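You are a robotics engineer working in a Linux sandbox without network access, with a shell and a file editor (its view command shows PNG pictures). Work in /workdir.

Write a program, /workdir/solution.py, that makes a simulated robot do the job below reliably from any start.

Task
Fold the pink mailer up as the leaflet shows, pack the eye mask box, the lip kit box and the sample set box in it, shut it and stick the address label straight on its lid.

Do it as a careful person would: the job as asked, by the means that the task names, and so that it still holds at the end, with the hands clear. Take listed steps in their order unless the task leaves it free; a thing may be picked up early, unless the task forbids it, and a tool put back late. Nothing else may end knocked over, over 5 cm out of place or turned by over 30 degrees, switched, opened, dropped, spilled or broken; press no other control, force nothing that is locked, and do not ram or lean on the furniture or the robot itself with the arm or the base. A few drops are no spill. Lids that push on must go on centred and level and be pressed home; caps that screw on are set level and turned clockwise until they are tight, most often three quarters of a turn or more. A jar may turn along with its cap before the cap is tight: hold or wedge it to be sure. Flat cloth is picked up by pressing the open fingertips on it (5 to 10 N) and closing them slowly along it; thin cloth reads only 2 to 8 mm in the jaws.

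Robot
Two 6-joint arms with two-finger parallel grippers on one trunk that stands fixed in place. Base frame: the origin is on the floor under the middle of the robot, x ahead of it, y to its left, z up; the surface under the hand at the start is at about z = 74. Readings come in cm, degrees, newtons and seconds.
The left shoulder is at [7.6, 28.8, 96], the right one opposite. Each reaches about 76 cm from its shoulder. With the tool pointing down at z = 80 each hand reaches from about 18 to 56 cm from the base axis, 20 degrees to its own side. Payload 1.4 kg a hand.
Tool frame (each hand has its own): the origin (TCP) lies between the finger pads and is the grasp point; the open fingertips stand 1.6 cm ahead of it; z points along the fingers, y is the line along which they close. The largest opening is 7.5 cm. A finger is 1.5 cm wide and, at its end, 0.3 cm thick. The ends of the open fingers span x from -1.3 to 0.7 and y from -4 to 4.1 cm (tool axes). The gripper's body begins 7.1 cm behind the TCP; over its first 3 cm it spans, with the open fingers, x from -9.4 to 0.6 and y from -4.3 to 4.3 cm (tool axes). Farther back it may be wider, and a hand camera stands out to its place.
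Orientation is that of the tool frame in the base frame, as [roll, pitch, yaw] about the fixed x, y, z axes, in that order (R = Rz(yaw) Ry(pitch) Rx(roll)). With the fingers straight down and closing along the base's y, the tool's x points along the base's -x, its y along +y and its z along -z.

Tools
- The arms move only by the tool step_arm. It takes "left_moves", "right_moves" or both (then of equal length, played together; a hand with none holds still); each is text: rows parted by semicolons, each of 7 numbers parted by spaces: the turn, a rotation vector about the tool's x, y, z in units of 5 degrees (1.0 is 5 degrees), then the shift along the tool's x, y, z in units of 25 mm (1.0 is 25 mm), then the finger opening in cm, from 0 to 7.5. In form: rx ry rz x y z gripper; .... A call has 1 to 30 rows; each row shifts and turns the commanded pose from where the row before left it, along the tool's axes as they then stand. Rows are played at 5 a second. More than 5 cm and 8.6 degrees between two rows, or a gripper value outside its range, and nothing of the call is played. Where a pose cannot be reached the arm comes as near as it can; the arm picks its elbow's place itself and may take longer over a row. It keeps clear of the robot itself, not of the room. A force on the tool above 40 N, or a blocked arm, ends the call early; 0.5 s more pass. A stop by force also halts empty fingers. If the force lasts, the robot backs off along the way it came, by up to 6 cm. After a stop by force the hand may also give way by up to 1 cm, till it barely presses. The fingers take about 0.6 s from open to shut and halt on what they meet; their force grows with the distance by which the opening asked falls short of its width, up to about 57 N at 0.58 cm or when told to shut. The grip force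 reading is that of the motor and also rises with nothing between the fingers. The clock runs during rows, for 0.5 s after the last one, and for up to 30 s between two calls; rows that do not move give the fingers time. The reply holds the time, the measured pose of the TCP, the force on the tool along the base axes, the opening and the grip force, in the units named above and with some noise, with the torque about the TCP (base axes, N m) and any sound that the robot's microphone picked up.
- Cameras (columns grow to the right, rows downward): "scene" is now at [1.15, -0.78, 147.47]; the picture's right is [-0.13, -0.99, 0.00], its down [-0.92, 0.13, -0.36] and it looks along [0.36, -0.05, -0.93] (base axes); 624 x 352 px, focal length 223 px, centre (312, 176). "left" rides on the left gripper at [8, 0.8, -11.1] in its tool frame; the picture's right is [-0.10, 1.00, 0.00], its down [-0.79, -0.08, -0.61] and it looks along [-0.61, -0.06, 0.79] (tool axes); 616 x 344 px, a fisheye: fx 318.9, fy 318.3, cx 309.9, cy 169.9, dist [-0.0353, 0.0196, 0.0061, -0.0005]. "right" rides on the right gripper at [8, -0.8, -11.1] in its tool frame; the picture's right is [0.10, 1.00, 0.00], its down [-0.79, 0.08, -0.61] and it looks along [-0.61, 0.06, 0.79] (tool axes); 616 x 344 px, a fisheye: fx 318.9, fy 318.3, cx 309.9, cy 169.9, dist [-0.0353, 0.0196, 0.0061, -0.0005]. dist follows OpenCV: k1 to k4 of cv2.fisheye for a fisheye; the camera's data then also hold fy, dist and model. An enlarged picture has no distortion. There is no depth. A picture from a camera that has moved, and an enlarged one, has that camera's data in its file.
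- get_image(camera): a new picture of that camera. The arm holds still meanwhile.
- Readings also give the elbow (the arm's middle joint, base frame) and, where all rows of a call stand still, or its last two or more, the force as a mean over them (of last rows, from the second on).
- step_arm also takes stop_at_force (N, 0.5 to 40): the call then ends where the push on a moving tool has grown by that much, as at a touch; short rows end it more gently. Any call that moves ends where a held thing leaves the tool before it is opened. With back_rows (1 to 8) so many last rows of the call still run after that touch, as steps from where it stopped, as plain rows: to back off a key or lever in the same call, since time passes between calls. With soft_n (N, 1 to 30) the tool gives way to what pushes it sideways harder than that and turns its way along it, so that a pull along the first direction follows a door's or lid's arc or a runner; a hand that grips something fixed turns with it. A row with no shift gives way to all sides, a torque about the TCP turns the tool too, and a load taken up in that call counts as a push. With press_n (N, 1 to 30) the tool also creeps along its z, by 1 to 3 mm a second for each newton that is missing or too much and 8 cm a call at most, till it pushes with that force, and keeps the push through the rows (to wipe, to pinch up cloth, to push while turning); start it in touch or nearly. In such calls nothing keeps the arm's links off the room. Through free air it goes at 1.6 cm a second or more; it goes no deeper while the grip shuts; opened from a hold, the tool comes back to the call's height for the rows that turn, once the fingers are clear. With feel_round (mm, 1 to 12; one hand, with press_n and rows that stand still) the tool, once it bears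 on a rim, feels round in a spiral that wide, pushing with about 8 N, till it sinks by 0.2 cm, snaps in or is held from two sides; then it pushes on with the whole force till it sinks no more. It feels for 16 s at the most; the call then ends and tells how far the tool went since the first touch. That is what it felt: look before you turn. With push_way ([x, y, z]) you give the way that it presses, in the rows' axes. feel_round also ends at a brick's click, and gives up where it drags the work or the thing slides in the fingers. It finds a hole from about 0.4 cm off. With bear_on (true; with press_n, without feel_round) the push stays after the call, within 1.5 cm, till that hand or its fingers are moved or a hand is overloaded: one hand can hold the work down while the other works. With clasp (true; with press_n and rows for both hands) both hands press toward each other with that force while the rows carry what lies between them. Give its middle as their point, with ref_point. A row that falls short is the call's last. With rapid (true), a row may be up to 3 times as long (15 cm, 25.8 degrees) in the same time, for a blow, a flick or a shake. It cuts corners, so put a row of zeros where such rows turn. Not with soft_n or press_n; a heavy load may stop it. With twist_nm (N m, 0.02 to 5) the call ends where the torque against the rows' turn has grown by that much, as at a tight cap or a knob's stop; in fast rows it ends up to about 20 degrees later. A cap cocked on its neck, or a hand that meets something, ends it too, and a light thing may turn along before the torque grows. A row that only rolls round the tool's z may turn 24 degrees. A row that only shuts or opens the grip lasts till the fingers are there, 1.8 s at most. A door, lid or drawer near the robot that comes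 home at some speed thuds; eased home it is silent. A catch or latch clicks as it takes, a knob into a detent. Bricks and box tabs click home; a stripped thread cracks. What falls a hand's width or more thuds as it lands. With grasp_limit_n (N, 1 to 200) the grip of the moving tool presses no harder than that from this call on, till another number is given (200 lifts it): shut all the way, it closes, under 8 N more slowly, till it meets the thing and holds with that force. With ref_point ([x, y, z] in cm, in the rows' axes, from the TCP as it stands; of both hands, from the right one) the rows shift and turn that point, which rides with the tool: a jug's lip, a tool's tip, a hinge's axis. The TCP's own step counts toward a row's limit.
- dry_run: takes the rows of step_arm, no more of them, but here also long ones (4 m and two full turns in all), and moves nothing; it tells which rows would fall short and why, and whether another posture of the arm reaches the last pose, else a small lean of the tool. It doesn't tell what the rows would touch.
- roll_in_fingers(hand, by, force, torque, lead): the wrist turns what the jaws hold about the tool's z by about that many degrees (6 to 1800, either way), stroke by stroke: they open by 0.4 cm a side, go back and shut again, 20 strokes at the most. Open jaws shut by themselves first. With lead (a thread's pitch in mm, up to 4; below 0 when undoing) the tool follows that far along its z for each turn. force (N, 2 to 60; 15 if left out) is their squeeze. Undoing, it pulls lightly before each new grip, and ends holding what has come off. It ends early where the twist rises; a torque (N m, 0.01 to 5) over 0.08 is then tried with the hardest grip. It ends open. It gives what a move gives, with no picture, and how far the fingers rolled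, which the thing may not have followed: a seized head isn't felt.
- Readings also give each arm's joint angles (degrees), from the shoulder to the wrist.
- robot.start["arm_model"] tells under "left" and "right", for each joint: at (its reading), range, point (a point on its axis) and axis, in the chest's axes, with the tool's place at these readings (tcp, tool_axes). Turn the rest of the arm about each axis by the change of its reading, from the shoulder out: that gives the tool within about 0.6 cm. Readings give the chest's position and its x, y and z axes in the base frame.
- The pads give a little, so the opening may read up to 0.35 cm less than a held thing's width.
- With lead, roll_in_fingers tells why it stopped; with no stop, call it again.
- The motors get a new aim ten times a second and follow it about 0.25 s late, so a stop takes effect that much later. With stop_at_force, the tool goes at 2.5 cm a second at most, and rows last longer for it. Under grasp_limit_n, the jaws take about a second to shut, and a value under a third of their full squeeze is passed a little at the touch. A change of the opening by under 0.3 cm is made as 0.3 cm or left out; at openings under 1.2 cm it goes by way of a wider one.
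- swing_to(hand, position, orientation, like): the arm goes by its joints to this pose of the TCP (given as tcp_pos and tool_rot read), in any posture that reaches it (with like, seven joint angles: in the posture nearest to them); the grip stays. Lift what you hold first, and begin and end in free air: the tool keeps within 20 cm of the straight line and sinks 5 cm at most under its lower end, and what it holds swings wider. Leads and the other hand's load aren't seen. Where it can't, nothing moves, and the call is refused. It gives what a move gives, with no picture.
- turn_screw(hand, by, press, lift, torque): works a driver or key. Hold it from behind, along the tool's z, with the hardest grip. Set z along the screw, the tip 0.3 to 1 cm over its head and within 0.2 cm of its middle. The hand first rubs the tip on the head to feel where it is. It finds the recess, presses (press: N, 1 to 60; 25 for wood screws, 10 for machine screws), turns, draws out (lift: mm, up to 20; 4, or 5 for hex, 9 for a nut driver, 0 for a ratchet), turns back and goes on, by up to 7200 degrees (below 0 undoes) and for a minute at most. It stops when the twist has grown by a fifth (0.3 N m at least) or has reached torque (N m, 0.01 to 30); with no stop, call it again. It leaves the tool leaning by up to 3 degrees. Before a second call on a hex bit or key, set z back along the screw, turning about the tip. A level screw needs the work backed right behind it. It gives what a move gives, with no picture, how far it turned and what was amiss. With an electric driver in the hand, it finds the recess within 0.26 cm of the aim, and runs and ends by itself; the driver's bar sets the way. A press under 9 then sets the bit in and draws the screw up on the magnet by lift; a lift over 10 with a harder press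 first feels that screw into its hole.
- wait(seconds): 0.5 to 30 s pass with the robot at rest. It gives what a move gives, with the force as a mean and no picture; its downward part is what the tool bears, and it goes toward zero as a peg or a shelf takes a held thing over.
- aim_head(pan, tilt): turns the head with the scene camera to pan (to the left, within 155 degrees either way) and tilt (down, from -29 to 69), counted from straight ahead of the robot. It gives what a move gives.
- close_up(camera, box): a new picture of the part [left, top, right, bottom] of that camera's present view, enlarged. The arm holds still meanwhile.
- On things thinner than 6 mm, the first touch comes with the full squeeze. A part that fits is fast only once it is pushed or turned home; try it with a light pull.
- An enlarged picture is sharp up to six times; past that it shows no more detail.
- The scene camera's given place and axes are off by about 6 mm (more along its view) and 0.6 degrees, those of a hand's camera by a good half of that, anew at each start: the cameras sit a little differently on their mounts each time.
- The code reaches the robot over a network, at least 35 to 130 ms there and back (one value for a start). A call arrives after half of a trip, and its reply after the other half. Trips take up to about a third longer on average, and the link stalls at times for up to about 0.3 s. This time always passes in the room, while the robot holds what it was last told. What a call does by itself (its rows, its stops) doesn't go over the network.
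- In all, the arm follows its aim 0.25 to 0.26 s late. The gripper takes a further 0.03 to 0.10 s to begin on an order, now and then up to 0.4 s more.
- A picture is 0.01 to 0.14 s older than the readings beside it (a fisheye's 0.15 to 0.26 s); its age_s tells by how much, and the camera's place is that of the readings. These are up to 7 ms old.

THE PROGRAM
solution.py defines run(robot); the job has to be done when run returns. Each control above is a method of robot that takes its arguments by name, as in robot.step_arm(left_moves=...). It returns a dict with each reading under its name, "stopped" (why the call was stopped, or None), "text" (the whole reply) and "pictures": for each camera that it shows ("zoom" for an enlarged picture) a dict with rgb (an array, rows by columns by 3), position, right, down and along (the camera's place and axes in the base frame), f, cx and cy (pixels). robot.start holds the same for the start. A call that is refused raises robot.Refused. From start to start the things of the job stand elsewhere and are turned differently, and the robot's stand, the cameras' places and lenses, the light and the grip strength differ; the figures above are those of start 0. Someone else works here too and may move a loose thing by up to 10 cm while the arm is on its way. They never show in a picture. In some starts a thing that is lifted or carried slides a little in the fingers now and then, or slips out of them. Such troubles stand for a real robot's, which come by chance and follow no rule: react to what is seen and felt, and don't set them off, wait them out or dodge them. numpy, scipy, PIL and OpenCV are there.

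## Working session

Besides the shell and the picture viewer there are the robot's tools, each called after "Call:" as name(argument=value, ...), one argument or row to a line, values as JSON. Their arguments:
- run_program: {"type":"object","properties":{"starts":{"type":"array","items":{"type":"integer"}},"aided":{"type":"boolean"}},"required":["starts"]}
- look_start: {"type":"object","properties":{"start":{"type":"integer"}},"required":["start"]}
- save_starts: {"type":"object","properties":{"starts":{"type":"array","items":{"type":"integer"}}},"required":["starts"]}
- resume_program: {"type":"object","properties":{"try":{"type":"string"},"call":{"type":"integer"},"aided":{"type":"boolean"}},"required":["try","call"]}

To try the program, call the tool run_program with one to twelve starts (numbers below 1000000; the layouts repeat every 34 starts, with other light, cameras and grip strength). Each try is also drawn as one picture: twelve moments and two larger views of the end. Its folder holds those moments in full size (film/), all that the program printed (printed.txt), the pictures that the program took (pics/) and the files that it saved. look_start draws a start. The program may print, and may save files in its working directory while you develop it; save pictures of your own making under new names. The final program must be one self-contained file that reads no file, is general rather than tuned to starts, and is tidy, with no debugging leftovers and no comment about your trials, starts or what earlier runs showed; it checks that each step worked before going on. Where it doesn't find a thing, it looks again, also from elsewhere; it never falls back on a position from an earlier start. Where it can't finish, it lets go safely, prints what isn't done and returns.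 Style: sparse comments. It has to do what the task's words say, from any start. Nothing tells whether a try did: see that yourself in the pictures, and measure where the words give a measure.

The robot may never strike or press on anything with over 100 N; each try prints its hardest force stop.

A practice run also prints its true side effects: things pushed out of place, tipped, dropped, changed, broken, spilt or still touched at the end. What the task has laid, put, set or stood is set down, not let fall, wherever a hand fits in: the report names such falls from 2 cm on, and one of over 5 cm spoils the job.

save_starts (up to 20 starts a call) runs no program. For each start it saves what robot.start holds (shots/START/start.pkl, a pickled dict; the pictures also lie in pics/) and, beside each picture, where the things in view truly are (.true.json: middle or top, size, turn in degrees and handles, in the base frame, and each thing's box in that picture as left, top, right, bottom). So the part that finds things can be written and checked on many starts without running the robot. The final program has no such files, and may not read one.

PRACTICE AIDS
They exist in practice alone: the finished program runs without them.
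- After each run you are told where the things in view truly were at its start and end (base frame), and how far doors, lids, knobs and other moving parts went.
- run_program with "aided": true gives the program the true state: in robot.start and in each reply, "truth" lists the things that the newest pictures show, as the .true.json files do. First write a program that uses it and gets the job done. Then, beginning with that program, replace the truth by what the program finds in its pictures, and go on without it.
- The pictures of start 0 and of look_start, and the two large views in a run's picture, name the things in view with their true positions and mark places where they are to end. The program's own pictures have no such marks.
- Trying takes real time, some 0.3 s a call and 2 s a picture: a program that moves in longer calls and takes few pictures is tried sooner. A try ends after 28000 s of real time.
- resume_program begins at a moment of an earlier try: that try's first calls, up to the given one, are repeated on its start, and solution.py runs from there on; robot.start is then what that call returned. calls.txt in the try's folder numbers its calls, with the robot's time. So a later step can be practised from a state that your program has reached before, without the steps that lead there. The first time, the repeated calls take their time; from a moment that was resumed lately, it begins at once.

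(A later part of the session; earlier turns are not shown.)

```bash
cd /workdir && cat src/e_fit.py src/e_hlabel.py src/g_ashove.py dev/dbg.py
```

```text
Matches = namedtuple("Matches", "panel points normal offset scale plain tried")


def edge_matches(view, m, reach):
    """The model's visible edges and how far from them (px) the picture shows them, within reach (cm)."""
    k = EDGES[:, 0].astype(int)
    Rs, ts = m.Rs[k], m.ts[k]
    facing = np.sign(((view.eye - ts) * Rs[:, :, 2]).sum(1))
    points = np.einsum("nij,nj->ni", Rs, np.c_[EDGES[:, 1:3], CARD / 2 * (1 + facing)]) + ts
    outward = np.einsum("nij,nj->ni", Rs[:, :, :2], EDGES[:, 3:5])
    sight = points - view.eye
    dist = np.linalg.norm(sight, axis=1)
    across = np.cross(sight, np.cross(outward, Rs[:, :, 2]))
    across *= (np.sign((across * outward).sum(1)) / (np.linalg.norm(across, axis=1) + 1e-9))[:, None]
    ok = view.sees(points) & (np.abs((Rs[:, :, 2] * sight).sum(1)) > 0.12 * dist)
    ok &= m.first_hit(view.eye, points - 0.15 * outward, k)[1] > 1 - 0.25 / dist
    ok &= np.maximum(*[m.first_hit(view.eye, points + s * across, k)[0] for s in (0.35, 0.7)]) < 0
    if not ok.any():
        return None
    k, points, across, dist = k[ok], points[ok], across[ok], dist[ok]
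    px = view.px(points)
    along = view.px(points + 0.1 * np.cross(outward, Rs[:, :, 2])[ok]) - px
    normal = along[:, ::-1] * (1, -1) / (np.linalg.norm(along, axis=1)[:, None] + 1e-9)
    normal *= np.sign((normal * (view.px(points + 0.1 * across) - px)).sum(1))[:, None]
    scale = view.pic["f"] / dist
    span = np.clip(reach * scale, 2.5, 45)[:, None]
    steps = np.arange(-int(span.max()) - 6, int(span.max()) + 7)
    line = px[:, None] + steps[None, :, None] * normal[:, None]
    red, light = view.sample(view.red, line), view.sample(view.light, line)
    inside = (line > 0).all(2) & (line < view.size - 1).all(2)
    s = steps[4:-4]
    slope = red[:, 3:-5] - red[:, 5:-3]
    good = (red[:, :-8] - red[:, 8:] > 0.14) & (np.abs(light[:, :-8] - light[:, 8:]) < 0.45)
    good &= (np.abs(s) <= span) & inside[:, :-8] & inside[:, 8:]
    score = np.where(good, slope * np.exp(-0.5 * (s / span) ** 2), 0)
    row, j = np.arange(len(k)), np.clip(score.argmax(1), 1, len(s) - 2)
    a, b, c = slope[row, j - 1], slope[row, j], slope[row, j + 1]
    found = (score[row, j] > 0.03) & (b >= a) & (b >= c)
    offset = s[j] + np.clip(0.5 * (a - c) / np.minimum(a - 2 * b + c, -1e-6), -0.5, 0.5)
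    plain = ~view.hidden(points)
    return Matches(k[found], points[found], normal[found], offset[found], scale[found], plain[found], plain.sum())


def fingertip(view, k):
    """Where a hand's camera shows the end of an open finger against the pink card, or None."""
    p, R = view.arm.true_pose(view.q)
    x, y = np.round(view.px(p + R @ V(0.6, k * 3.9, 1.62))).astype(int) - 28
    patch = cv2.resize(view.rgb[y:y + 56, x:x + 56, 0], None, fx=4, fy=4, interpolation=cv2.INTER_CUBIC)
    finger, ground = np.percentile(patch[-24:], 15), np.median(patch[:40])
    if np.percentile(view.red[y:y + 20, x + 8:x + 48], 5) < 0.15:
        return None
    count, labels, stats, _ = cv2.connectedComponentsWithStats((patch < (finger + ground) / 2).astype(np.uint8))
    if count < 2 or ground < 1.7 * finger:
        return None
    rows, columns = np.nonzero(labels == 1 + stats[1:, cv2.CC_STAT_AREA].argmax())
    top = rows.min()
    end = columns[rows < top + 12]
    around = patch[max(0, top - 40):max(1, top - 12), max(0, end.min() - 24):end.max() + 24]
    if top < 30 or rows.max() < len(patch) - 1 or np.ptp(end) > 48 or around.min() < 0.8 * ground:
        return None
    return V(x, y) + (V(end.mean(), top) - 1.5) / 4


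def calibrate_camera(arm, views):
    """Fit the hand camera's mount to the fingertips: the arm's errors and their information matrix."""
    info = np.diag(arm.SPREAD ** -2.0)
    seen = {k: [px for px in (fingertip(view, k) for view in views) if px is not None] for k in (-1, 1)}
    seen = {k: np.median(px, 0) for k, px in seen.items() if px}
    if not seen:
        return arm.error, info

    def misses(error):
        views[0].place(error)
        p, R = arm.true_pose(views[0].q, error)
        return np.concatenate([views[0].px(p + R @ V(0.6, k * 3.9, 1.62)) - px for k, px in seen.items()])

    miss = misses(arm.error)
    J = np.stack([misses(arm.error + 0.1 * e) - miss for e in np.eye(len(info))], 1) / 0.1
    info = info + J.T @ J
    return arm.error - np.linalg.solve(info, J.T @ miss), info


Fit = namedtuple("Fit", "mailer share count spread")


def fit_mailer(views, start, shift=1.5, spin=4.0, free=None, priors=None, lift=0.0,
               reaches=(2.5, 1.8, 1.2, 0.8, 0.5, 0.35)):
    """Fit the mailer's pose and its free creases {name: spread} to the views.

    With priors {arm or None: (mean, information)}, the calibration of those cameras is fitted too.
    """
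    free, priors = free or {}, priors or {}
    creases = [NAMES.index(name) for name in free]
    slips = [V(.1, .1, .1, .2, .2, .2) if view.arm else V(.03, .03, .03, .02, .02, .02) for view in views]
    spread = np.r_[shift, shift, 0.03 + lift, 0.1 + 4 * lift, 0.1 + 4 * lift, spin, list(free.values()), np.concatenate(slips)]
    own, first, blocks = 6 + len(free), len(spread), {}
    for key, (mean, _) in priors.items():
        blocks[key], first = slice(first, first + len(mean)), first + len(mean)
    info, x = np.zeros((first, first)), np.zeros(first)
    info[:len(spread), :len(spread)] = np.diag(spread ** -2.0)
    for key, block in blocks.items():
        info[block, block] = priors[key][1]
    camera = [view.pose_jacobian(priors[view.arm][0]) if view.arm in priors else None for view in views]

    def state():
        for i, view in enumerate(views):
            error = priors[view.arm][0] + x[blocks[view.arm]] if view.arm in priors else None
            view.place(error, x[own + 6 * i:own + 6 * i + 6])
        angles = {name: start[name] + change for name, change in zip(free, x[6:])}
        return Mailer(turn(x[3:6]) @ start.R, start.t + x[:3], {**start.angles, **angles})

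    for reach in reaches:
        m, rows, found = state(), [], []
        for i, view in enumerate(views):
            e = edge_matches(view, m, reach)
            if not e or not len(e.panel):
                continue
            g = view.gradient(e.points, e.normal)
            J = np.zeros((len(g), len(x)))
            J[:, :6] = np.c_[g, np.radians(np.cross(e.points - m.t, g))]
            for j, c in enumerate(creases):
                J[:, 6 + j] = np.radians(np.cross(e.points - m.pivots[c], g) @ m.axes[c]) * CARRIES[c, e.panel]
            J[:, own + 6 * i:own + 6 * i + 6] = moved = -np.c_[g, np.radians(np.cross(e.points - view.eye, g))]
            if camera[i] is not None:
                J[:, blocks[view.arm]] = moved @ camera[i]
            rows.append(J)
            found.append((e.offset, e.scale, e.plain, [e.tried]))
        if not rows:
            return Fit(start, 0.0, 0, dict(free))
        J = np.vstack(rows)
        offset, scale, plain, tried = map(np.concatenate, zip(*found))
        step = np.zeros(len(x))
        for _ in range(6):
            weight = 1 / (1 + ((offset - J @ step) / np.maximum(0.35 * reach * scale, 1.2)) ** 2) ** 2
            weight /= 1.5 ** 2 + (0.12 * scale) ** 2
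            H = J.T @ (J * weight[:, None]) + info
            step = np.linalg.solve(H, J.T @ (weight * offset) - info @ x)
        x += step
    m = state()
    for key, block in blocks.items():
        if key:
            key.error = priors[key][0] + x[block]
        else:
            views[0].rig.head_error = priors[key][0] + x[block]
    close = np.abs(offset - J @ step) < np.maximum(1.5, 0.15 * scale)
    return Fit(m, (close & plain).sum() / max(tried.sum(), 20), int(close.sum()), dict(zip(free, np.sqrt(np.diag(np.linalg.inv(H)))[6:])))


class Plan:
    """The view warped onto a level plane, as seen from straight above."""

    def __init__(self, view, z, x_range, y_range, step):
        xs, ys = np.arange(*x_range, step), np.arange(*y_range, step)
        self.origin, self.step = V(xs[0], ys[0]), step
        self.points = np.stack([*np.meshgrid(xs, ys), np.full((len(ys), len(xs)), z)], -1)
        self.seen = view.sees(self.points, 1)
        px = view.px(self.points)
        self.red, self.blue, self.light = (view.sample(image, px) for image in (view.red, view.blue, view.light))

    def xy(self, cell):
        return self.origin + self.step * np.asarray(cell, float)


def table_colour(view):
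    plan = Plan(view, TABLE, (25, 60), (-45, 30), 1.0)
    grey = plan.seen & (np.abs(plan.red) < 0.2) & (np.abs(plan.blue) < 0.25) & (plan.light > 4.2)
    return [np.median(image[grey]) for image in (plan.red, plan.blue, plan.light)]


def pinkness(view):
    """1 where the picture shows pink card, -1 where it shows something else and 0 where it is too dark to tell."""
    red, blue, light = table_colour(view)
    pink = (view.red - red > 0.2) & (view.red - red < 0.9) & (view.blue - blue > -0.08)
    return np.where(pink, 1, np.where(view.light > light - 0.5, -1, 0)).astype(np.float32)


def find_blank(view):
    """Coarse pose of the flat blank and the share of it that shows pink."""
    plan = Plan(view, TABLE + CARD, (-10, 100), (-65, 70), 0.5)
    evidence = view.sample(pinkness(view), view.px(plan.points)) * plan.seen
    grid = np.stack(np.meshgrid(*[np.arange(-31, 31.1, 0.5)] * 2), -1)
    best = (-np.inf,)
    for yaw in range(-180, 180, 3):
        shape = (panel_at(grid @ rz(yaw)[:2, :2]) >= 0).astype(np.float32)
        _, score, _, cell = cv2.minMaxLoc(cv2.matchTemplate(evidence, shape, cv2.TM_CCORR))
        best = max(best, (score / shape.sum(), *(plan.xy(cell) + 31), yaw))
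    return Mailer.lying(*best[1:]), best[0]


class Silhouette:
    """Rates a mailer by the pink that it covers (cm2) and by the corrugated cut edges that it runs along (cm)."""

    def __init__(self, view, m):
        self.view, depth = view, np.linalg.norm(m.centre - view.eye)
        evidence = cv2.resize(pinkness(view), None, fx=0.5, fy=0.5, interpolation=cv2.INTER_AREA)
        rays = view.rays(np.stack(np.meshgrid(*[np.arange(0, n, 8) + 4 for n in view.size]), -1))
        behind = cv2.resize(np.uint8(view.hidden(view.eye + 1.2 * depth * rays)), evidence.shape[::-1])
        self.evidence = np.where((behind > 0) & (evidence < 0), 0, evidence) * (2 * depth / view.pic["f"]) ** 2
        grey, kernel = np.log(view.pic["rgb"].mean(-1, dtype=np.float32) + 20), np.ones((5, 5), np.uint8)
        dashes = [cv2.dilate(cv2.morphologyEx(grey, op, kernel), kernel[:3, :3]) for op in (cv2.MORPH_TOPHAT, cv2.MORPH_BLACKHAT)]
        self.dashes = cv2.GaussianBlur(np.clip(np.minimum(*dashes) / 0.15 - 0.4, 0, 1), (0, 0), 1.2)

    def cover(self, outlines):
        mask = np.zeros(self.evidence.shape, np.uint8)
        for outline in np.split(np.round(4 * self.view.px(outlines)).astype(np.int32), CORNERS[1:-1]):
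            cv2.fillPoly(mask, [outline], 1, shift=3)
        return self.evidence[mask > 0].sum()

    def cuts(self, m, crease):
        edges = EDGES[(EDGES[:, 5] < 0) & CARRIES[NAMES.index(crease), EDGES[:, 0].astype(int)]]
        k, eye = edges[:, 0].astype(int), self.view.eye
        points = np.einsum("nij,nj->ni", m.Rs[k], np.c_[edges[:, 1:3], np.full(len(k), CARD / 2)]) + m.ts[k]
        facing = (np.einsum("nij,nj->ni", m.Rs[k, :, :2], edges[:, 3:5]) * (eye - points)).sum(1) > 15
        shown = facing & self.view.sees(points) & (m.first_hit(eye, points, k)[1] > 0.995)
        return 0.6 * self.view.sample(self.dashes, self.view.px(points)[None])[0] @ shown

    def best_angle(self, m, crease, spread):
        """The mailer with that crease at its likeliest angle."""
        def score(change):
            bent = m.bent(**{crease: m[crease] + change})
            return 0.3 * self.cover(bent.outlines()) + 2 * self.cuts(bent, crease) - 0.4 * (change / spread) ** 2

        return m.bent(**{crease: m[crease] + max(np.linspace(-3.5, 3.5, 29) * spread, key=score)})

    def best_place(self, m):
        """The mailer shifted and turned on the table till it covers the pink best."""
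        corners, x = m.outlines() - m.centre, np.zeros(3)
        for step, count in ((3.5, 3), (1.6, 2), (0.7, 2)):
            x = max(x + step * np.mgrid[[slice(-count, count + 1)] * 3].reshape(3, -1).T * (1, 1, 3.5),
                    key=lambda x: self.cover(m.centre + V(*x[:2], 0) + corners @ rz(x[2]).T))
        return m.placed(m.centre + V(*x[:2], 0), rz(x[2]) @ m.R)


def fit_creases(views, m, shift, spin, free, lift):
    """Fit the mailer, and again from where a scan in the first view puts its looser creases."""
    fit = fit_mailer(views, m, shift, spin, free, lift=lift)
    loose = [name for name in NAMES if free.get(name, 0) >= 4]
    if not loose:
        return fit
    silhouette, m = Silhouette(views[0], m), Mailer(fit.mailer.R, fit.mailer.t, m.angles)
    for name in loose:
        m = silhouette.best_angle(m, name, free[name])
    return fit_mailer(views, m, shift, spin, {name: min(spread, 3) for name, spread in free.items()}, lift=lift, reaches=(1.2, 0.8, 0.5, 0.35))


class Label(namedtuple("Label", "centre R")):
    """The address label; its own y runs from the end that overhangs the feeder to the other."""
    HALF = V(3.5, 4.75)
    HEIGHT, PINCH = 7.5, -3.55

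    def __call__(self, x, y, z=0.0):
        return self.centre + self.R @ V(x, y, z)

    def raised(self, angle, y):
        """With its near end turned up about the line across it at y."""
        R = self.R @ rx(-angle)
        return Label(self(0, y) - R @ V(0, y, 0), R)

    def carried(self, before, after):
        return Label(*Pose(*self).carried(before, after)[:2])

    @property
    def blocks(self):
        """The feeder and the label on it."""
        return [Block(self(0, 3.55, -self.HEIGHT / 2), self.R, V(6, 5.9, self.HEIGHT / 2)),
                Block(self.centre, self.R, V(*self.HALF, 0.1))]


def find_label(view):
    """Coarse pose of the white label on its dark feeder, and how well (up to 1) it matches."""
    plan = Plan(view, TABLE + Label.HEIGHT, (2, 72), (12, 78), 0.4)
    light = table_colour(view)[2]
    bright = cv2.morphologyEx(plan.light, cv2.MORPH_CLOSE, np.ones((3, 3), np.uint8))
    seen = plan.seen & ~view.hidden(plan.points)
    white = np.clip((bright - cv2.medianBlur(np.uint8(40 * bright), 51) / 40) / 0.15, 0.5, 1) * (seen & (bright > light - 0.3))
    white, dark = np.float32(white), np.float32(seen & (plan.light < light - 0.5))
    grid = np.stack(np.meshgrid(*[np.arange(-11.2, 11.3, 0.4)] * 2), -1)
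    best = (-np.inf,)
    for yaw in range(-180, 180, 5):
        own = grid @ rz(yaw)[:2, :2]
        beyond = (np.abs(own) - Label.HALF).max(-1)
        parts = ((white, beyond < -0.3), (dark, (beyond > 0.4) & (np.abs(own - (0, 3.55)).max(-1) < 5.6)),
                 (seen - dark, (np.abs(own[..., 0]) > 6.6) & (np.abs(own[..., 0]) < 8) & (np.abs(own[..., 1] - 3.5) < 5)))
        shares = [cv2.matchTemplate(image, (shape / shape.sum()).astype(np.float32), cv2.TM_CCORR) for image, shape in parts]
        _, score, _, cell = cv2.minMaxLoc(shares[0] * shares[1] * np.minimum(0.6 + shares[2], 1))
        best = max(best, (score, *(plan.xy(cell) + 11.2), yaw))
    return Label(V(*best[1:3], TABLE + Label.HEIGHT), rz(best[3])), best[0]


def fit_label(view, start, rise=0.05, droop=0.1, reaches=(1.5, 1.0, 0.6, 0.3)):
    """Fit the label to its white outline: the label and the share of the outline found."""
    t = np.linspace(-0.9, 0.9, 16)
    own = np.vstack([np.c_[t, 0 * t + k, 0 * t, 0 * t + k] for k in (-1, 1)]
                    + [np.c_[0 * t + k, t, 0 * t + k, 0 * t] for k in (-1, 1)])
    rim, outward = np.c_[own[:, :2] * Label.HALF, 0 * own[:, 0]], np.c_[own[:, 2:], 0 * own[:, 0]]
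    white = np.log(view.rgb.min(-1))
    label, x, info = start, np.zeros(5), np.diag(V(2, 2, rise, 8, droop) ** -2.0)
    for reach in reaches:
        steps = np.arange(-reach - 0.3, reach + 0.31, 0.05)
        points = label.centre + (rim[:, None] + steps[:, None] * outward[:, None]) @ label.R.T
        line = view.sample(white, view.px(points))
        inside, outside, slope = line[:, :-12], line[:, 12:], line[:, 4:-8] - line[:, 8:-4]
        edge = (inside > np.percentile(line[:, :4], 70) - 0.3) & (inside - outside > 0.12)
        score = np.where(edge, slope, 0) * np.exp(-0.5 * (steps[6:-6] / reach) ** 2)
        found = (score.max(1) > 0.04) & view.sees(points[:, -1])
        if found.sum() < 8:
            return start, 0.0
        offset = steps[6:-6][score.argmax(1)][found]
        sight = rim + (label.centre - view.eye) @ label.R
        parallax = -(outward * sight).sum(1) / sight[:, 2]
        J = np.c_[outward[:, :2], parallax, np.radians(np.cross(rim, outward)[:, 2]),
                  np.radians(Label.PINCH - rim[:, 1]) * parallax][found]
        step = np.zeros(5)
        for _ in range(6):
            weight = 100 / (1 + ((offset - J @ step) / (0.4 * reach)) ** 2) ** 2
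            step = np.linalg.solve(J.T @ (J * weight[:, None]) + info, J.T @ (weight * offset) - info @ x)
        x += step
        label = Label(start(*x[:3]), start.R @ rz(x[3])).raised(x[4], Label.PINCH)
    label_droop[0] = x  #D
    return label, (np.abs(offset - J @ step) < 0.2).mean() * found.mean()


def apart(thing, other, spread=14.0):
    """How far apart two places of a thing are, counting its turn at the distance spread from its centre."""
    swing = np.radians(np.linalg.norm(rotvec(thing.R @ other.R.T)))
    return np.hypot(np.linalg.norm(thing.centre - other.centre), spread * swing)


def on_table(job, point, margin):
    return (np.abs(point - job.table.centre) < job.table.half - margin)[:2].all()


def finger_way(arm, points, blocks):
    """Poses of the closed fingertips along the points, or None where the arm cannot go there."""
    for tilt in (16, 26, 4):
        way = [at(p, ori(bearing(p - arm.points[0]), tilt), 0) for p in points]
        if arm.rate([way[0].moved(3 * Z), *way, way[-1].moved(3 * Z)], blocks, floor=1.0) > 1.0:
            return way
    return None


def shove(job, thing, goal, contacts, rim, spread, blocks):
    """One push with a fingertip that brings a thing nearer to the goal; returns the place it should then have.

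    contacts are points on its sides with their outward normals; spread is the mean lever of its friction.
    """
    start, options = Block(thing.centre, thing.R, None), []
    margin = min(1.5, distance(blocks, rim).min() - 0.2)
    for point, normal in contacts:
        spin = np.cross(normal, point - start.centre) / spread ** 2
        step = 2 / np.linalg.norm(np.cross(spin, point - start.centre) - normal)
        place, Q, tips = start, np.eye(3), [point + 2.2 * normal, point + 0.4 * normal]
        while len(tips) < 14 and distance(blocks, np.array(tips)).min() > 1.5:
            place = Block(place.centre - step * Q @ normal, turn(np.degrees(step * spin)) @ place.R, None)
            Q = place.R @ start.R.T
            tips = tips + [place.centre + Q @ (tips[1] - start.centre)]
            if distance(blocks, place.centre + (rim - start.centre) @ Q.T).min() < margin:
                break
            if on_table(job, place.centre, 8) and all(on_table(job, p, 1.5) for p in tips):
                options.append((apart(place, goal, spread), tips, place))
    for cost, tips, place in sorted(options, key=lambda option: option[0]):
        if cost > apart(start, goal, spread) - 0.4:
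            break
        for arm in sorted((job.left, job.right), key=lambda arm: -arm.side * tips[-1][1]):
            way = finger_way(arm, tips[::-1], blocks)
            if way:
                way, press = way[::-1], -4 * Z * (tips[0][2] < TABLE + 0.5)
                print("   shove", arm.name, tips[0], tips[-1], place.centre, round(bearing(place.R[:, 0])))  #D
                job.rig.go(arm, way[0].moved(4 * Z).freely(), way[0].moved(Z))
                job.rig.go(arm, *[pose.pushing(press) for pose in way], speed=1.2)
                job.rig.go(arm, way[-1].moved(0.5 * (way[-2].p - way[-1].p) + Z), way[-2].moved(5 * Z), arm.rest)
                return place
    return None




import pickle, json, time, traceback
np.set_printoptions(suppress=True,linewidth=200,precision=2)
TRUE={"front wall":"front","back wall":"back","lid":"lid","tuck flap":"tuck"}
for s_,k_ in (("left","L"),("right","R")):
    for a_,b_ in (("outer wall","outer"),("wall top","top"),("inner wall","inner"),("front ear","earF"),("back ear","earB"),("lid wing","wing")): TRUE[s_+" "+a_]=b_+k_
def things(r):
    t=r.get("truth") or []
    return t.get("things",[]) if isinstance(t,dict) else t
def truth(r):
    out={}
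    for t in things(r):
        if "now" in t and t["name"][12:] in TRUE: out[TRUE[t["name"][12:]]]=t["now"]
        if t["name"]=="pink mailer": out["M"]=(t["centre"],t["yaw"],t["tilt"])
    if "M" in out:
        c,yaw=V(*out["M"][0]),out["M"][1]
        for t in things(r):
            n=TRUE.get(t["name"][12:],""); w={"B":"back","F":"front"}.get(n[3:4])
            if n[:3]=="ear" and w not in out and out.get(n,0)>80 and "centre" in t:
                p=(V(*t["centre"])-c)@rz(yaw); out[w+"~"]=round(bearing((abs(p[1])-5.9,p[2]))-40.6)
    return out
def draw(view,m,color=(0,255,0),im=None):
    if im is None: im=np.ascontiguousarray(view.pic["rgb"][:,:,::-1]).copy()
    for i,n in enumerate(NAMES):
        poly=np.array(PANELS[n][3]); pts=np.concatenate([np.linspace(a,b,8) for a,b in zip(poly,np.roll(poly,-1,0))])
        P=np.c_[pts,np.full(len(pts),0.15)]@m.Rs[i].T+m.ts[i]
        if ((P-view.eye)@view.axes[2]).min()<0.5: continue
        cv2.polylines(im,[np.round(view.px(P)*8).astype(np.int32)],True,color,1,cv2.LINE_AA,3)
    return im
class Fake:
    def __init__(s,start): s.start=start
def dump(obj,path,robot):
    class P(pickle.Pickler):
        def persistent_id(s,o):
            if o is robot: return "robot"
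            if isinstance(o,type) and globals().get(o.__name__) is o: return o.__name__
    P(open(path,"wb")).dump(obj)
def load(path,robot):
    class U(pickle.Unpickler):
        def persistent_load(s,n): return robot if n=="robot" else globals()[n]
    return U(open(path,"rb")).load()
def save(job,name):
    r=job.rig; reply=r.reply; r.reply=dict(reply); dump((job,NCALL[0]),name+".pkl",r.robot); r.reply=reply
    print("SAVED",name,"call",NCALL[0],"t",r.reply.get("time_s"))
def restore(robot,path):
    job,NCALL[0]=load(path,robot); return job
NCALL=[0]; LAST={}; label_droop=[None]
_call=Rig.call
STD=("time_s","left_","right_","left joints","right joints","chest","head pan")
def _logged(self,name,**a):
    NCALL[0]+=1; r=_call(self,name,**a)
    if name in("get_image","close_up"):
        if (a.get("camera")=="scene") or not LAST: LAST.clear()
        LAST.update(truth(r))
    else:
        LAST.clear()
        for l in r["text"].split("\n"):
            if l and not l.startswith(STD+("stops so far",)): print("   NOTE",NCALL[0],l[:260])
    return r
Rig.call=_logged
def tell(job,arm,tag="",finger=0):
    g=arm.goal; off=TIP+finger*g.grip/2*Y
    print(f"   {tag} [{NCALL[0]}] {arm.name} tip",job.m.local(arm.tip(finger)),"goal",job.m.local(g.p+g.R@off),"F",arm.force@job.m.R,"open",arm.opening)
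def brief(t): return " ".join(f"{k}={x}" for k,x in sorted(t.items()) if k=="M" or abs(x)>2).replace(", ",",").replace(".0 "," ")
def see(job,tag="",uvz=(0,5,3),half=32):
    v=job.rig.scene_view(job.m(*uvz),half); print("   SEE",NCALL[0],tag,brief(truth(job.rig.reply))); return v
def peek(job,arm,tag=""):
    v=job.rig.hand_view(arm); print("   PEEK",NCALL[0],tag,brief(truth(job.rig.reply))); return v
def seen(job,views,fit,known,free):
    m=fit.mailer; t=dict(LAST); M=t.pop("M",None); free=free or {}
    err=f"err {m.t[:2]-M[0][:2]} {wrap(m.yaw-M[1]):.0f} z{M[0][2]-74.1:.1f} tilt{M[2]}" if M else ""
    print(f"   LOOK {NCALL[0]} ({m.t[0]:.1f},{m.t[1]:.1f},{m.yaw:.0f}) moved {(m.t-known.t)[:2].round(1)} {wrap(m.yaw-known.yaw):.0f} share {fit.share:.2f}/{fit.count}",err,
          " ".join(f"{k}={m[k]:.0f}/{t[k]:.0f}" if k in t else f"{k}={m[k]:.0f}" for k in free),"|",brief({k:x for k,x in t.items() if k not in free and abs(x-m.angles.get(k,0))>4}))
    cv2.imwrite(f"fit{NCALL[0]:03d}.jpg",np.hstack([cv2.resize(draw(v,m),(624,352)) for v in views]))
def ltruth(job): return [(t["centre"],t["yaw"],t["tilt"]) for t in things(job.rig.reply) if t["name"]=="address label"]
_print=print; LOGF=[None]
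def print(*a,**k):
    if LOGF[0]: _print(*a,**k,file=LOGF[0],flush=True)
    if not LOGF[0] or str(a[0]).startswith(("FAILED","DONE")): _print(*a,**k)
def drive(robot,first=None,last=None,path=None):
    LOGF[0]=open("log.txt","w")
    job=restore(robot,path) if path else Job(robot); names=[s.__name__ for s in STEPS]
    for step in STEPS[names.index(first) if first else 0:names.index(last)+1 if last else None]:
        print("STEP",step.__name__)
        try: step(job)
        except Exception as e:
            print("FAILED",step.__name__,repr(e),"call",NCALL[0],[f"{f.name}:{f.lineno}" for f in traceback.extract_tb(e.__traceback__)][-4:]); save(job,"failed")
            try: see(job,"failed")
            except Exception: pass
            return job
        save(job,step.__name__)
    print("DONE")
    return job
def dlabel(v,l,c=(0,255,0),im=None):
    if im is None: im=np.ascontiguousarray(v.pic["rgb"][:,:,::-1]).copy()
    cv2.polylines(im,[np.round(v.px(np.array([l(a*3.5,b*4.75) for a,b in ((1,1),(1,-1),(-1,-1),(-1,1))]))*8).astype(np.int32)],True,c,1,cv2.LINE_AA,3); return im
def lseen(job,v,l,share,exp=None):
    print("   LABEL",NCALL[0],l.centre,round(bearing(l.R[:,0]),1),"share",round(share,2),*(["off",(l.centre-exp.centre)@exp.R,label_droop[0]] if exp else []),ltruth(job))
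    if v: cv2.imwrite(f"fit{NCALL[0]:03d}.jpg",dlabel(v,l))
```

```bash
cd /workdir && cat src/g_cartons.py src/e_gcartons.py src/e_iroom.py; cat dev/env.py dev/q.py dev/sub.py
```

```text
def locate_carton(job, name):
    job.cartons[name] = job.find(name, lambda view: find_carton(view, name, job.table), V(44, -27, TABLE), 48, 0.7)


def carton_way(job, carton, goal, vias=(), cant=np.eye(3)):
    """Poses from over a carton, by its grasp and the via points, to its goal; None where the arm cannot do it."""
    arm, opening = job.right, min(carton.size[1] + 2.2, 7.5)
    blocks = job.wall + job.m.blocks("lid", "tuck", "wingR", "outerR", "front")
    start, end = (c.points((0, 0, -1)) + 0.35 * Z for c in (carton, goal))
    stops = [start + 2.8 * Z, *(vias or [end + 2.8 * Z])]
    best = (0.0, None)
    for along, lean in [(along, lean) for along in (0, -2, 2) for lean in (15, 25, 5, 35, -8, 42, -20)]:
        def grasp(point, heading, grip=0, cant=np.eye(3)):
            return at(point + along * rz(heading)[:, 0], cant @ ori(heading, lean), grip)

        for heading in carton.yaw + V(0, 180):
            first = grasp(start, heading, opening)
            begin = [first.back(4.5).moved(1.5 * Z), first]
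            if arm.rate(begin) < 0:
                continue
            for change in wrap(goal.yaw - heading, 180) + V(0, 180, -180):
                way = begin + [grasp(stops[0] + t * (stops[1] - stops[0]), heading + t * change) for t in np.linspace(0, 1, 6)]
                way += [grasp(point, heading + change, 0, cant) for point in (*stops[2:], end)]
                room = min(arm.rate(way, blocks), 2.0) - abs(change) / 600 - abs(along) / 5
                best = max(best, (room + 0.7 if room > -0.5 and arm.rate(way) > 0.3 else 0, way), key=lambda option: option[0])
        if best[0] > 2.2:
            break
    return best[1]


def rake_carton(job, carton):
    """Drag a carton that cannot be grasped towards the middle of the arm's reach, with the fingertips behind or on it."""
    arm, out = job.right, unit((carton.centre - V(42, -32, 0)) * (1, 1, 0))
    behind = carton.points((0, 0, -1)) + (((carton.rim() - carton.centre) @ out).max() + 2.3) * out + 0.4 * Z
    for short, tilt in [(short, tilt) for short in range(9) for tilt in (42, 16, -12)]:
        pose = at(behind - short * out, ori(bearing(behind - arm.points[0]), tilt), 3.5)
        way = [pose.moved(3.5 * Z), pose, pose.moved(-9 * out), pose.moved(-8 * out + 6 * Z)]
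        if arm.rate(way, job.wall) > 0.5:
            job.rig.go(arm, way[0].freely(), *way[1:], speed=1.5)
            return


def move_carton(job, name, goal, *route):
    """Set a carton down at its goal; False if it has to be looked for again."""
    rig, arm, carton = job.rig, job.right, job.cartons[name]
    for _ in range(3):
        way = carton_way(job, carton, goal, *route)
        if not way:
            print("   RAKE", carton)  #D
            rake_carton(job, carton)
            return False
        rig.go(arm, way[0].freely(), way[0], way[0])
        found, share = refit_carton(rig.hand_view(arm), carton)
        print("   carton", carton.centre, round(carton.yaw), found.centre, round(found.yaw), round(share, 2))  #D
        if share < 0.5:
            return False
        moved = np.linalg.norm(found.centre - carton.centre) > 2 or abs(wrap(found.yaw - carton.yaw, 180)) > 12
        job.cartons[name] = carton = found
        if not moved:
            break
    way = carton_way(job, carton, goal, *route)
    if moved or not way:
        return False

    def held():
        print("   held", arm.opening, carton.size[1], rig.reply["right_gripper_force"])  #D
        return abs(arm.opening - carton.size[1] + 0.1) < 0.6

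    rig.go(arm, way[1].moved(2.8 * Z), way[1], speed=1.5)
    rig.go(arm, *[way[1].opened(0)] * 6, grasp_limit_n=12)
    for part in (way[2:-1], [way[-1].moved(0.5 * Z)]):
        if not held():
            rig.grip(arm, min(arm.opening + 1.2, 7.5))
            return False
        rig.go(arm, *part, speed=2)
    rest, free = way[-1].moved(-0.15 * Z), carton.size[1] + 1.2
    rig.go(arm, rest, speed=0.4)
    arrived = held()
    rig.go(arm, *[rest.opened(free)] * 3, way[-2].opened(free).back(0 if route else 3), grasp_limit_n=200)
    job.cartons[name] = goal
    return arrived


def parking_place(job, carton, limit):
    """A free spot on the table to the right of the limit, or None."""
    low = job.table.centre - job.table.half
    others = [other.block for other in job.cartons.values() if other.name != carton.name] + job.m.blocks()
    for y in np.arange(limit - carton.size[1] / 2 - 1, low[1] + 3.5, -1.5):
        for x in np.arange(max(low[0] + 6, 30), 57):
            spot = Carton(carton.name, V(x, y, TABLE + carton.size[2] / 2), 0.0)
            if distance(others, spot.rim()).min() > 2.5 and np.hypot(x - 6, y + 30) < 52:
                return spot
    return None


def clear_cartons(job):
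    """Put the cartons that lie where the blank will be folded aside."""
    limit = min(job.left_y - 25, job.shift[1] - (29 if abs(wrap(job.m.yaw + 100)) < 50 else 33))
    for name in sorted(job.cartons, key=lambda name: job.cartons[name].centre[1]):
        for _ in range(4):
            carton = job.cartons[name]
            spot = carton.rim()[:, 1].max() > limit + 0.5 and parking_place(job, carton, limit)
            if not spot or move_carton(job, name, spot):
                break
            job.park(job.right)
            locate_carton(job, name)


def in_mailer(job, carton):
    """Whether a carton that was found as if it stood on the table is in the mailer, where it shows farther back."""
    u, v, _ = job.m.local(carton.centre)
    return abs(u) < 9 and -6 < v < 8


def pack(job):
    """Stack the cartons in the middle of the mailer, the largest first."""
    rig, level = job.rig, TABLE + CARD
    for name, (size, *_) in Carton.KINDS.items():
        for _ in range(6):
            job.park(job.right)
            job.look(dict(lid=2, wingL=4, wingR=6, tuck=2))
            locate_carton(job, name)
            m = job.m
            if in_mailer(job, job.cartons[name]):
                break
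            goal = Carton(name, V(*m(0, 0.3)[:2], level + size[2] / 2 + 0.3), m.yaw)
            if move_carton(job, name, goal, [m(23, -2, 3.5), m(18, -1, 9), m(0, -0.2, 9)], turn(6 * m.R[:, 0])):
                rig.go(job.right, job.right.goal.moved(2 * Z - 5 * m.R[:, 1]))
                break
        else:
            raise Failed(f"the {name} could not be packed")
        del job.cartons[name]
        level += size[2]
    job.park(job.right)
    job.look(dict(lid=2, wingL=4, wingR=6, tuck=2))
    view = rig.scene_view(V(44, -20, TABLE), 48)
    for name in Carton.KINDS:
        carton, share = find_carton(view, name, job.table)
        print("   left over", name, round(share, 2), job.m.local(carton.centre))  #D
        if share > 0.8 and not in_mailer(job, carton):
            raise Failed(f"the {name} is not in the mailer")


class Carton(namedtuple("Carton", "name centre yaw")):
    """One of the boxes to pack; its yaw is that of its long side."""
    # size; colour as log red and log blue over green, beyond the table's; tolerance; least brightness
    KINDS = {"eye mask box": (V(9.2, 5.2, 1.6), V(-0.42, 0.01), V(0.25, 0.25), -0.9),
             "lip kit box": (V(8.2, 4.2, 1.7), V(0.9, 0.05), V(0.43, 0.3), -1.6),
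             "sample set box": (V(7.0, 4.6, 1.7), V(0.065, -0.125), V(0.08, 0.07), -0.3)}

    @property
    def size(self):
        return self.KINDS[self.name][0]

    @property
    def block(self):
        return Block(self.centre, rz(self.yaw), self.size / 2)

    def points(self, shares):
        return self.centre + (np.asarray(shares) * self.size / 2) @ rz(self.yaw).T

    def rim(self):
        return self.points([(a, b, 0) for a in np.linspace(-1, 1, 7) for b in np.linspace(-1, 1, 5)])


def match_carton(view, plan, like, name, base):
    """The carton's pose on a plan of how like it (-1 to 1) each spot is, and how well (up to 1) it matches."""
    size, like = Carton.KINDS[name][0], like.astype(np.float32)
    grid = np.stack(np.meshgrid(*[np.arange(-7.2, 7.3, 0.4)] * 2), -1)
    best = (-np.inf,)
    for yaw in range(0, 180, 9):
        beyond = (np.abs(grid @ rz(yaw)[:2, :2]) - size[:2] / 2).max(-1)
        inside, around = beyond < 0, np.abs(beyond - 1.6) < 0.5
        shape = np.float32(inside / inside.sum() - 0.5 * around / around.sum())
        _, score, _, cell = cv2.minMaxLoc(cv2.matchTemplate(like, shape, cv2.TM_CCORR))
        best = max(best, (score, *(plan.xy(cell) + 7.2), yaw))
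    close = np.linalg.norm(plan.points[..., :2] - best[1:3], axis=-1) < 8
    points, like = plan.points[close], like[close]
    # The sides show too: a ray meets the carton if it does so at any depth.
    depths = points + (points - view.eye) * np.linspace(0, size[2], 4)[:, None, None] / (view.eye[2] - base - size[2])

    def outside(x):
        return (np.abs((depths[..., :2] - x[:2]) @ rz(10 * x[2])[:2, :2]) - size[:2] / 2).max(-1)

    start = V(*best[1:3], best[3] / 10)
    x = minimize(lambda x: like @ np.tanh(outside(x).min(0) / 0.35), start, method="Nelder-Mead",
                 options=dict(initial_simplex=start + np.r_[[np.zeros(3)], 0.6 * np.eye(3)], xatol=0.02, fatol=0.1)).x
    inside, around = like[outside(x)[0] < -0.2] > 0, like[np.abs(outside(x).min(0) - 1) < 0.5] > 0
    share = inside.sum() / max(len(inside), 1) - around.sum() / max(len(around), 1)
    return Carton(name, V(*x[:2], base + size[2] / 2), 10 * x[2]), share


def find_carton(view, name, table):
    """Find a carton anywhere on the table by its colour."""
    size, colour, tolerance, darkest = Carton.KINDS[name]
    plan = Plan(view, TABLE + size[2], (8, 84), (-68, 30), 0.4)
    red, blue, light = table_colour(view)
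    off = np.hypot((plan.red - red - colour[0]) / tolerance[0], (plan.blue - blue - colour[1]) / tolerance[1])
    like = np.clip(3 * (1 - off), -1, 1)
    like[plan.light - light < darkest] = -1
    like[~plan.seen | ((plan.light - light < -0.6) & (like < 0))] = 0
    like[(np.abs(plan.points - table.centre) > table.half + 3)[..., :2].any(-1)] = -1
    return match_carton(view, plan, like, name, TABLE)


def refit_carton(view, carton):
    """Fit a carton near its known place, by whatever colour it has there against its surroundings."""
    base = carton.centre[2] - carton.size[2] / 2
    plan = Plan(view, base + carton.size[2], *[(c - 11, c + 11) for c in carton.centre[:2]], 0.4)
    colour = cv2.medianBlur(np.stack([plan.light, 4 * plan.red, 4 * plan.blue], -1), 3)
    beyond = (np.abs((plan.points - carton.centre) @ rz(carton.yaw)) - carton.size / 2)[..., :2].max(-1)
    parts = plan.seen & (beyond < -0.5), plan.seen & (np.abs(beyond - 2) < 0.8)
    if min(map(np.sum, parts)) < 30:
        return carton, 0.0
    own, ground = (np.median(colour[part], 0) for part in parts)
    contrast = np.linalg.norm(own - ground)
    if contrast < 0.15:
        return carton, 0.0
    along = (colour - ground) @ (own - ground) / contrast ** 2
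    aside = np.linalg.norm(colour - ground - along[..., None] * (own - ground), axis=-1) / contrast
    like = np.clip(3 * (along - np.maximum(aside, 0.45)), -1, 1)
    like = cv2.morphologyEx(np.float32(like * plan.seen), cv2.MORPH_CLOSE, np.ones((3, 3), np.uint8))
    return match_carton(view, plan, like, carton.name, base)


def find_table(view):
    """The table top as a block, from the edges that run along and across it."""
    depth, width = 55.0, 119.0
    plan = Plan(view, TABLE, (22, 95), (-72, 88), 0.5)
    colour = np.stack([plan.light, 2 * plan.red, 2 * plan.blue], -1)

    def edges(strip, axis):
        change = np.median(np.roll(strip, 1, axis) - np.roll(strip, -1, axis), 1 - axis)
        return np.minimum(np.linalg.norm(change, axis=-1), 0.15)[1:-1]

    xs, ys = plan.points[0, 1:-1, 0], plan.points[1:-1, 0, 1]
    across, right, left = edges(colour[70:170], 1), edges(colour[:, 16:86], 0), edges(colour[:, 6:46], 0)
    back = max(np.arange(60, 92, 0.5), key=lambda x: np.interp(x, xs, across) + 0.3 * np.interp(x - depth, xs, across, 0))
    side = max(np.arange(-70, -33, 0.5), key=lambda y: np.interp(y, ys, right) + np.interp(y + width, ys, left))
    return Block(V(back - depth / 2, side + width / 2, TABLE - 1), np.eye(3), V(depth / 2, width / 2, 1))


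def find_leaflet(view, table):
    """The leaning leaflet as a block, and the share of its outline that shows brighter inside."""
    half = V(21, 14.85, 0.3)
    t = np.linspace(-0.9, 0.9, 12)
    own = np.vstack([np.c_[t, 0 * t + k, 0 * t, 0 * t + k] for k in (-1, 1)]
                    + [np.c_[0 * t + k, t, 0 * t + k, 0 * t] for k in (-1, 1)])
    corner = table.centre + table.half
    centres = corner + np.mgrid[-26:-3:0.7, -38:-12:0.7, 13.3:14].reshape(3, -1).T
    best = (-np.inf, None)
    for yaw in range(-110, -69, 2):
        R = rz(yaw) @ rx(60)
        inner, outer = (view.sample(view.light, view.px(centres[:, None] + (own[:, :2] * half[:2] + k * own[:, 2:]) @ R.T[:2]))
                        for k in (-0.55, 0.55))
        score = np.clip((inner - outer) / 0.15, -0.3, 1).mean(1)
        best = max(best, (score.max(), Block(centres[score.argmax()], R, half)), key=lambda option: option[0])
    return best[::-1]


import glob
for f in sorted(glob.glob('/workdir/src/[a-y]_*.py')): exec(compile(open(f).read(),f,'exec'))
exec(open('/workdir/dev/dbg.py').read())
def fresh(s=21): return Job(Fake(pickle.load(open(f'/workdir/shots/{s}/start.pkl','rb'))))
def picfile(run,n):
    calls=[int(l.split()[0]) for l in open(f'/workdir/runs/{run}/calls.txt') if l.split()[-1] in('get_image','close_up')]
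    fs=[f for f in sorted(glob.glob(f'/workdir/runs/{run}/pics/*.png')) if '/000_' not in f]
    return dict(zip(calls[::-1],fs[::-1]))[n]
def pic(run,n):
    f=picfile(run,n); d=json.load(open(f[:-4]+'.json')); d['rgb']=cv2.imread(f)[:,:,::-1].copy(); return d
# usage: q.py cols scale run:call run:fNNN ...  -> m1.png
import sys,os
sys.argv, a = sys.argv[:1], sys.argv[1:]
exec(open('/workdir/dev/env.py').read())
fs=[]; run=None
for t in a[2:]:
    if ':' in t: run,t=t.split(':'); run=run.replace('_','_start') if 'start' not in run else run
    fs.append(f"runs/{run}/fit{int(t[1:]):03d}.jpg" if t[0]=='f' else picfile(run,int(t)))
os.system(f"cd /workdir; python dev/mont.py m1.png {a[0]} {a[1]} "+" ".join(fs))
def sub(f,a,b,n=1):
    f='/workdir/src/'+[x for x in __import__('os').listdir('/workdir/src') if x.startswith(f)][0]
    s=open(f).read(); assert s.count(a)>=1,(f,a); open(f,'w').write(s.replace(a,b) if n==0 else s.replace(a,b,n))
def fn(f,name,text,kind="def "):
    """replace a top-level def"""
    import re,os
    f='/workdir/src/'+[x for x in os.listdir('/workdir/src') if x.startswith(f)][0]
    s=open(f).read(); a=re.search(r'^'+kind+name+r'\b',s,re.M).start(); m=re.search(r'\n\n\n',s[a:]); b=a+m.end() if m else len(s)
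    open(f,'w').write(s[:a]+(text.strip('\n')+'\n\n\n' if text.strip() else '')+s[b:])
```

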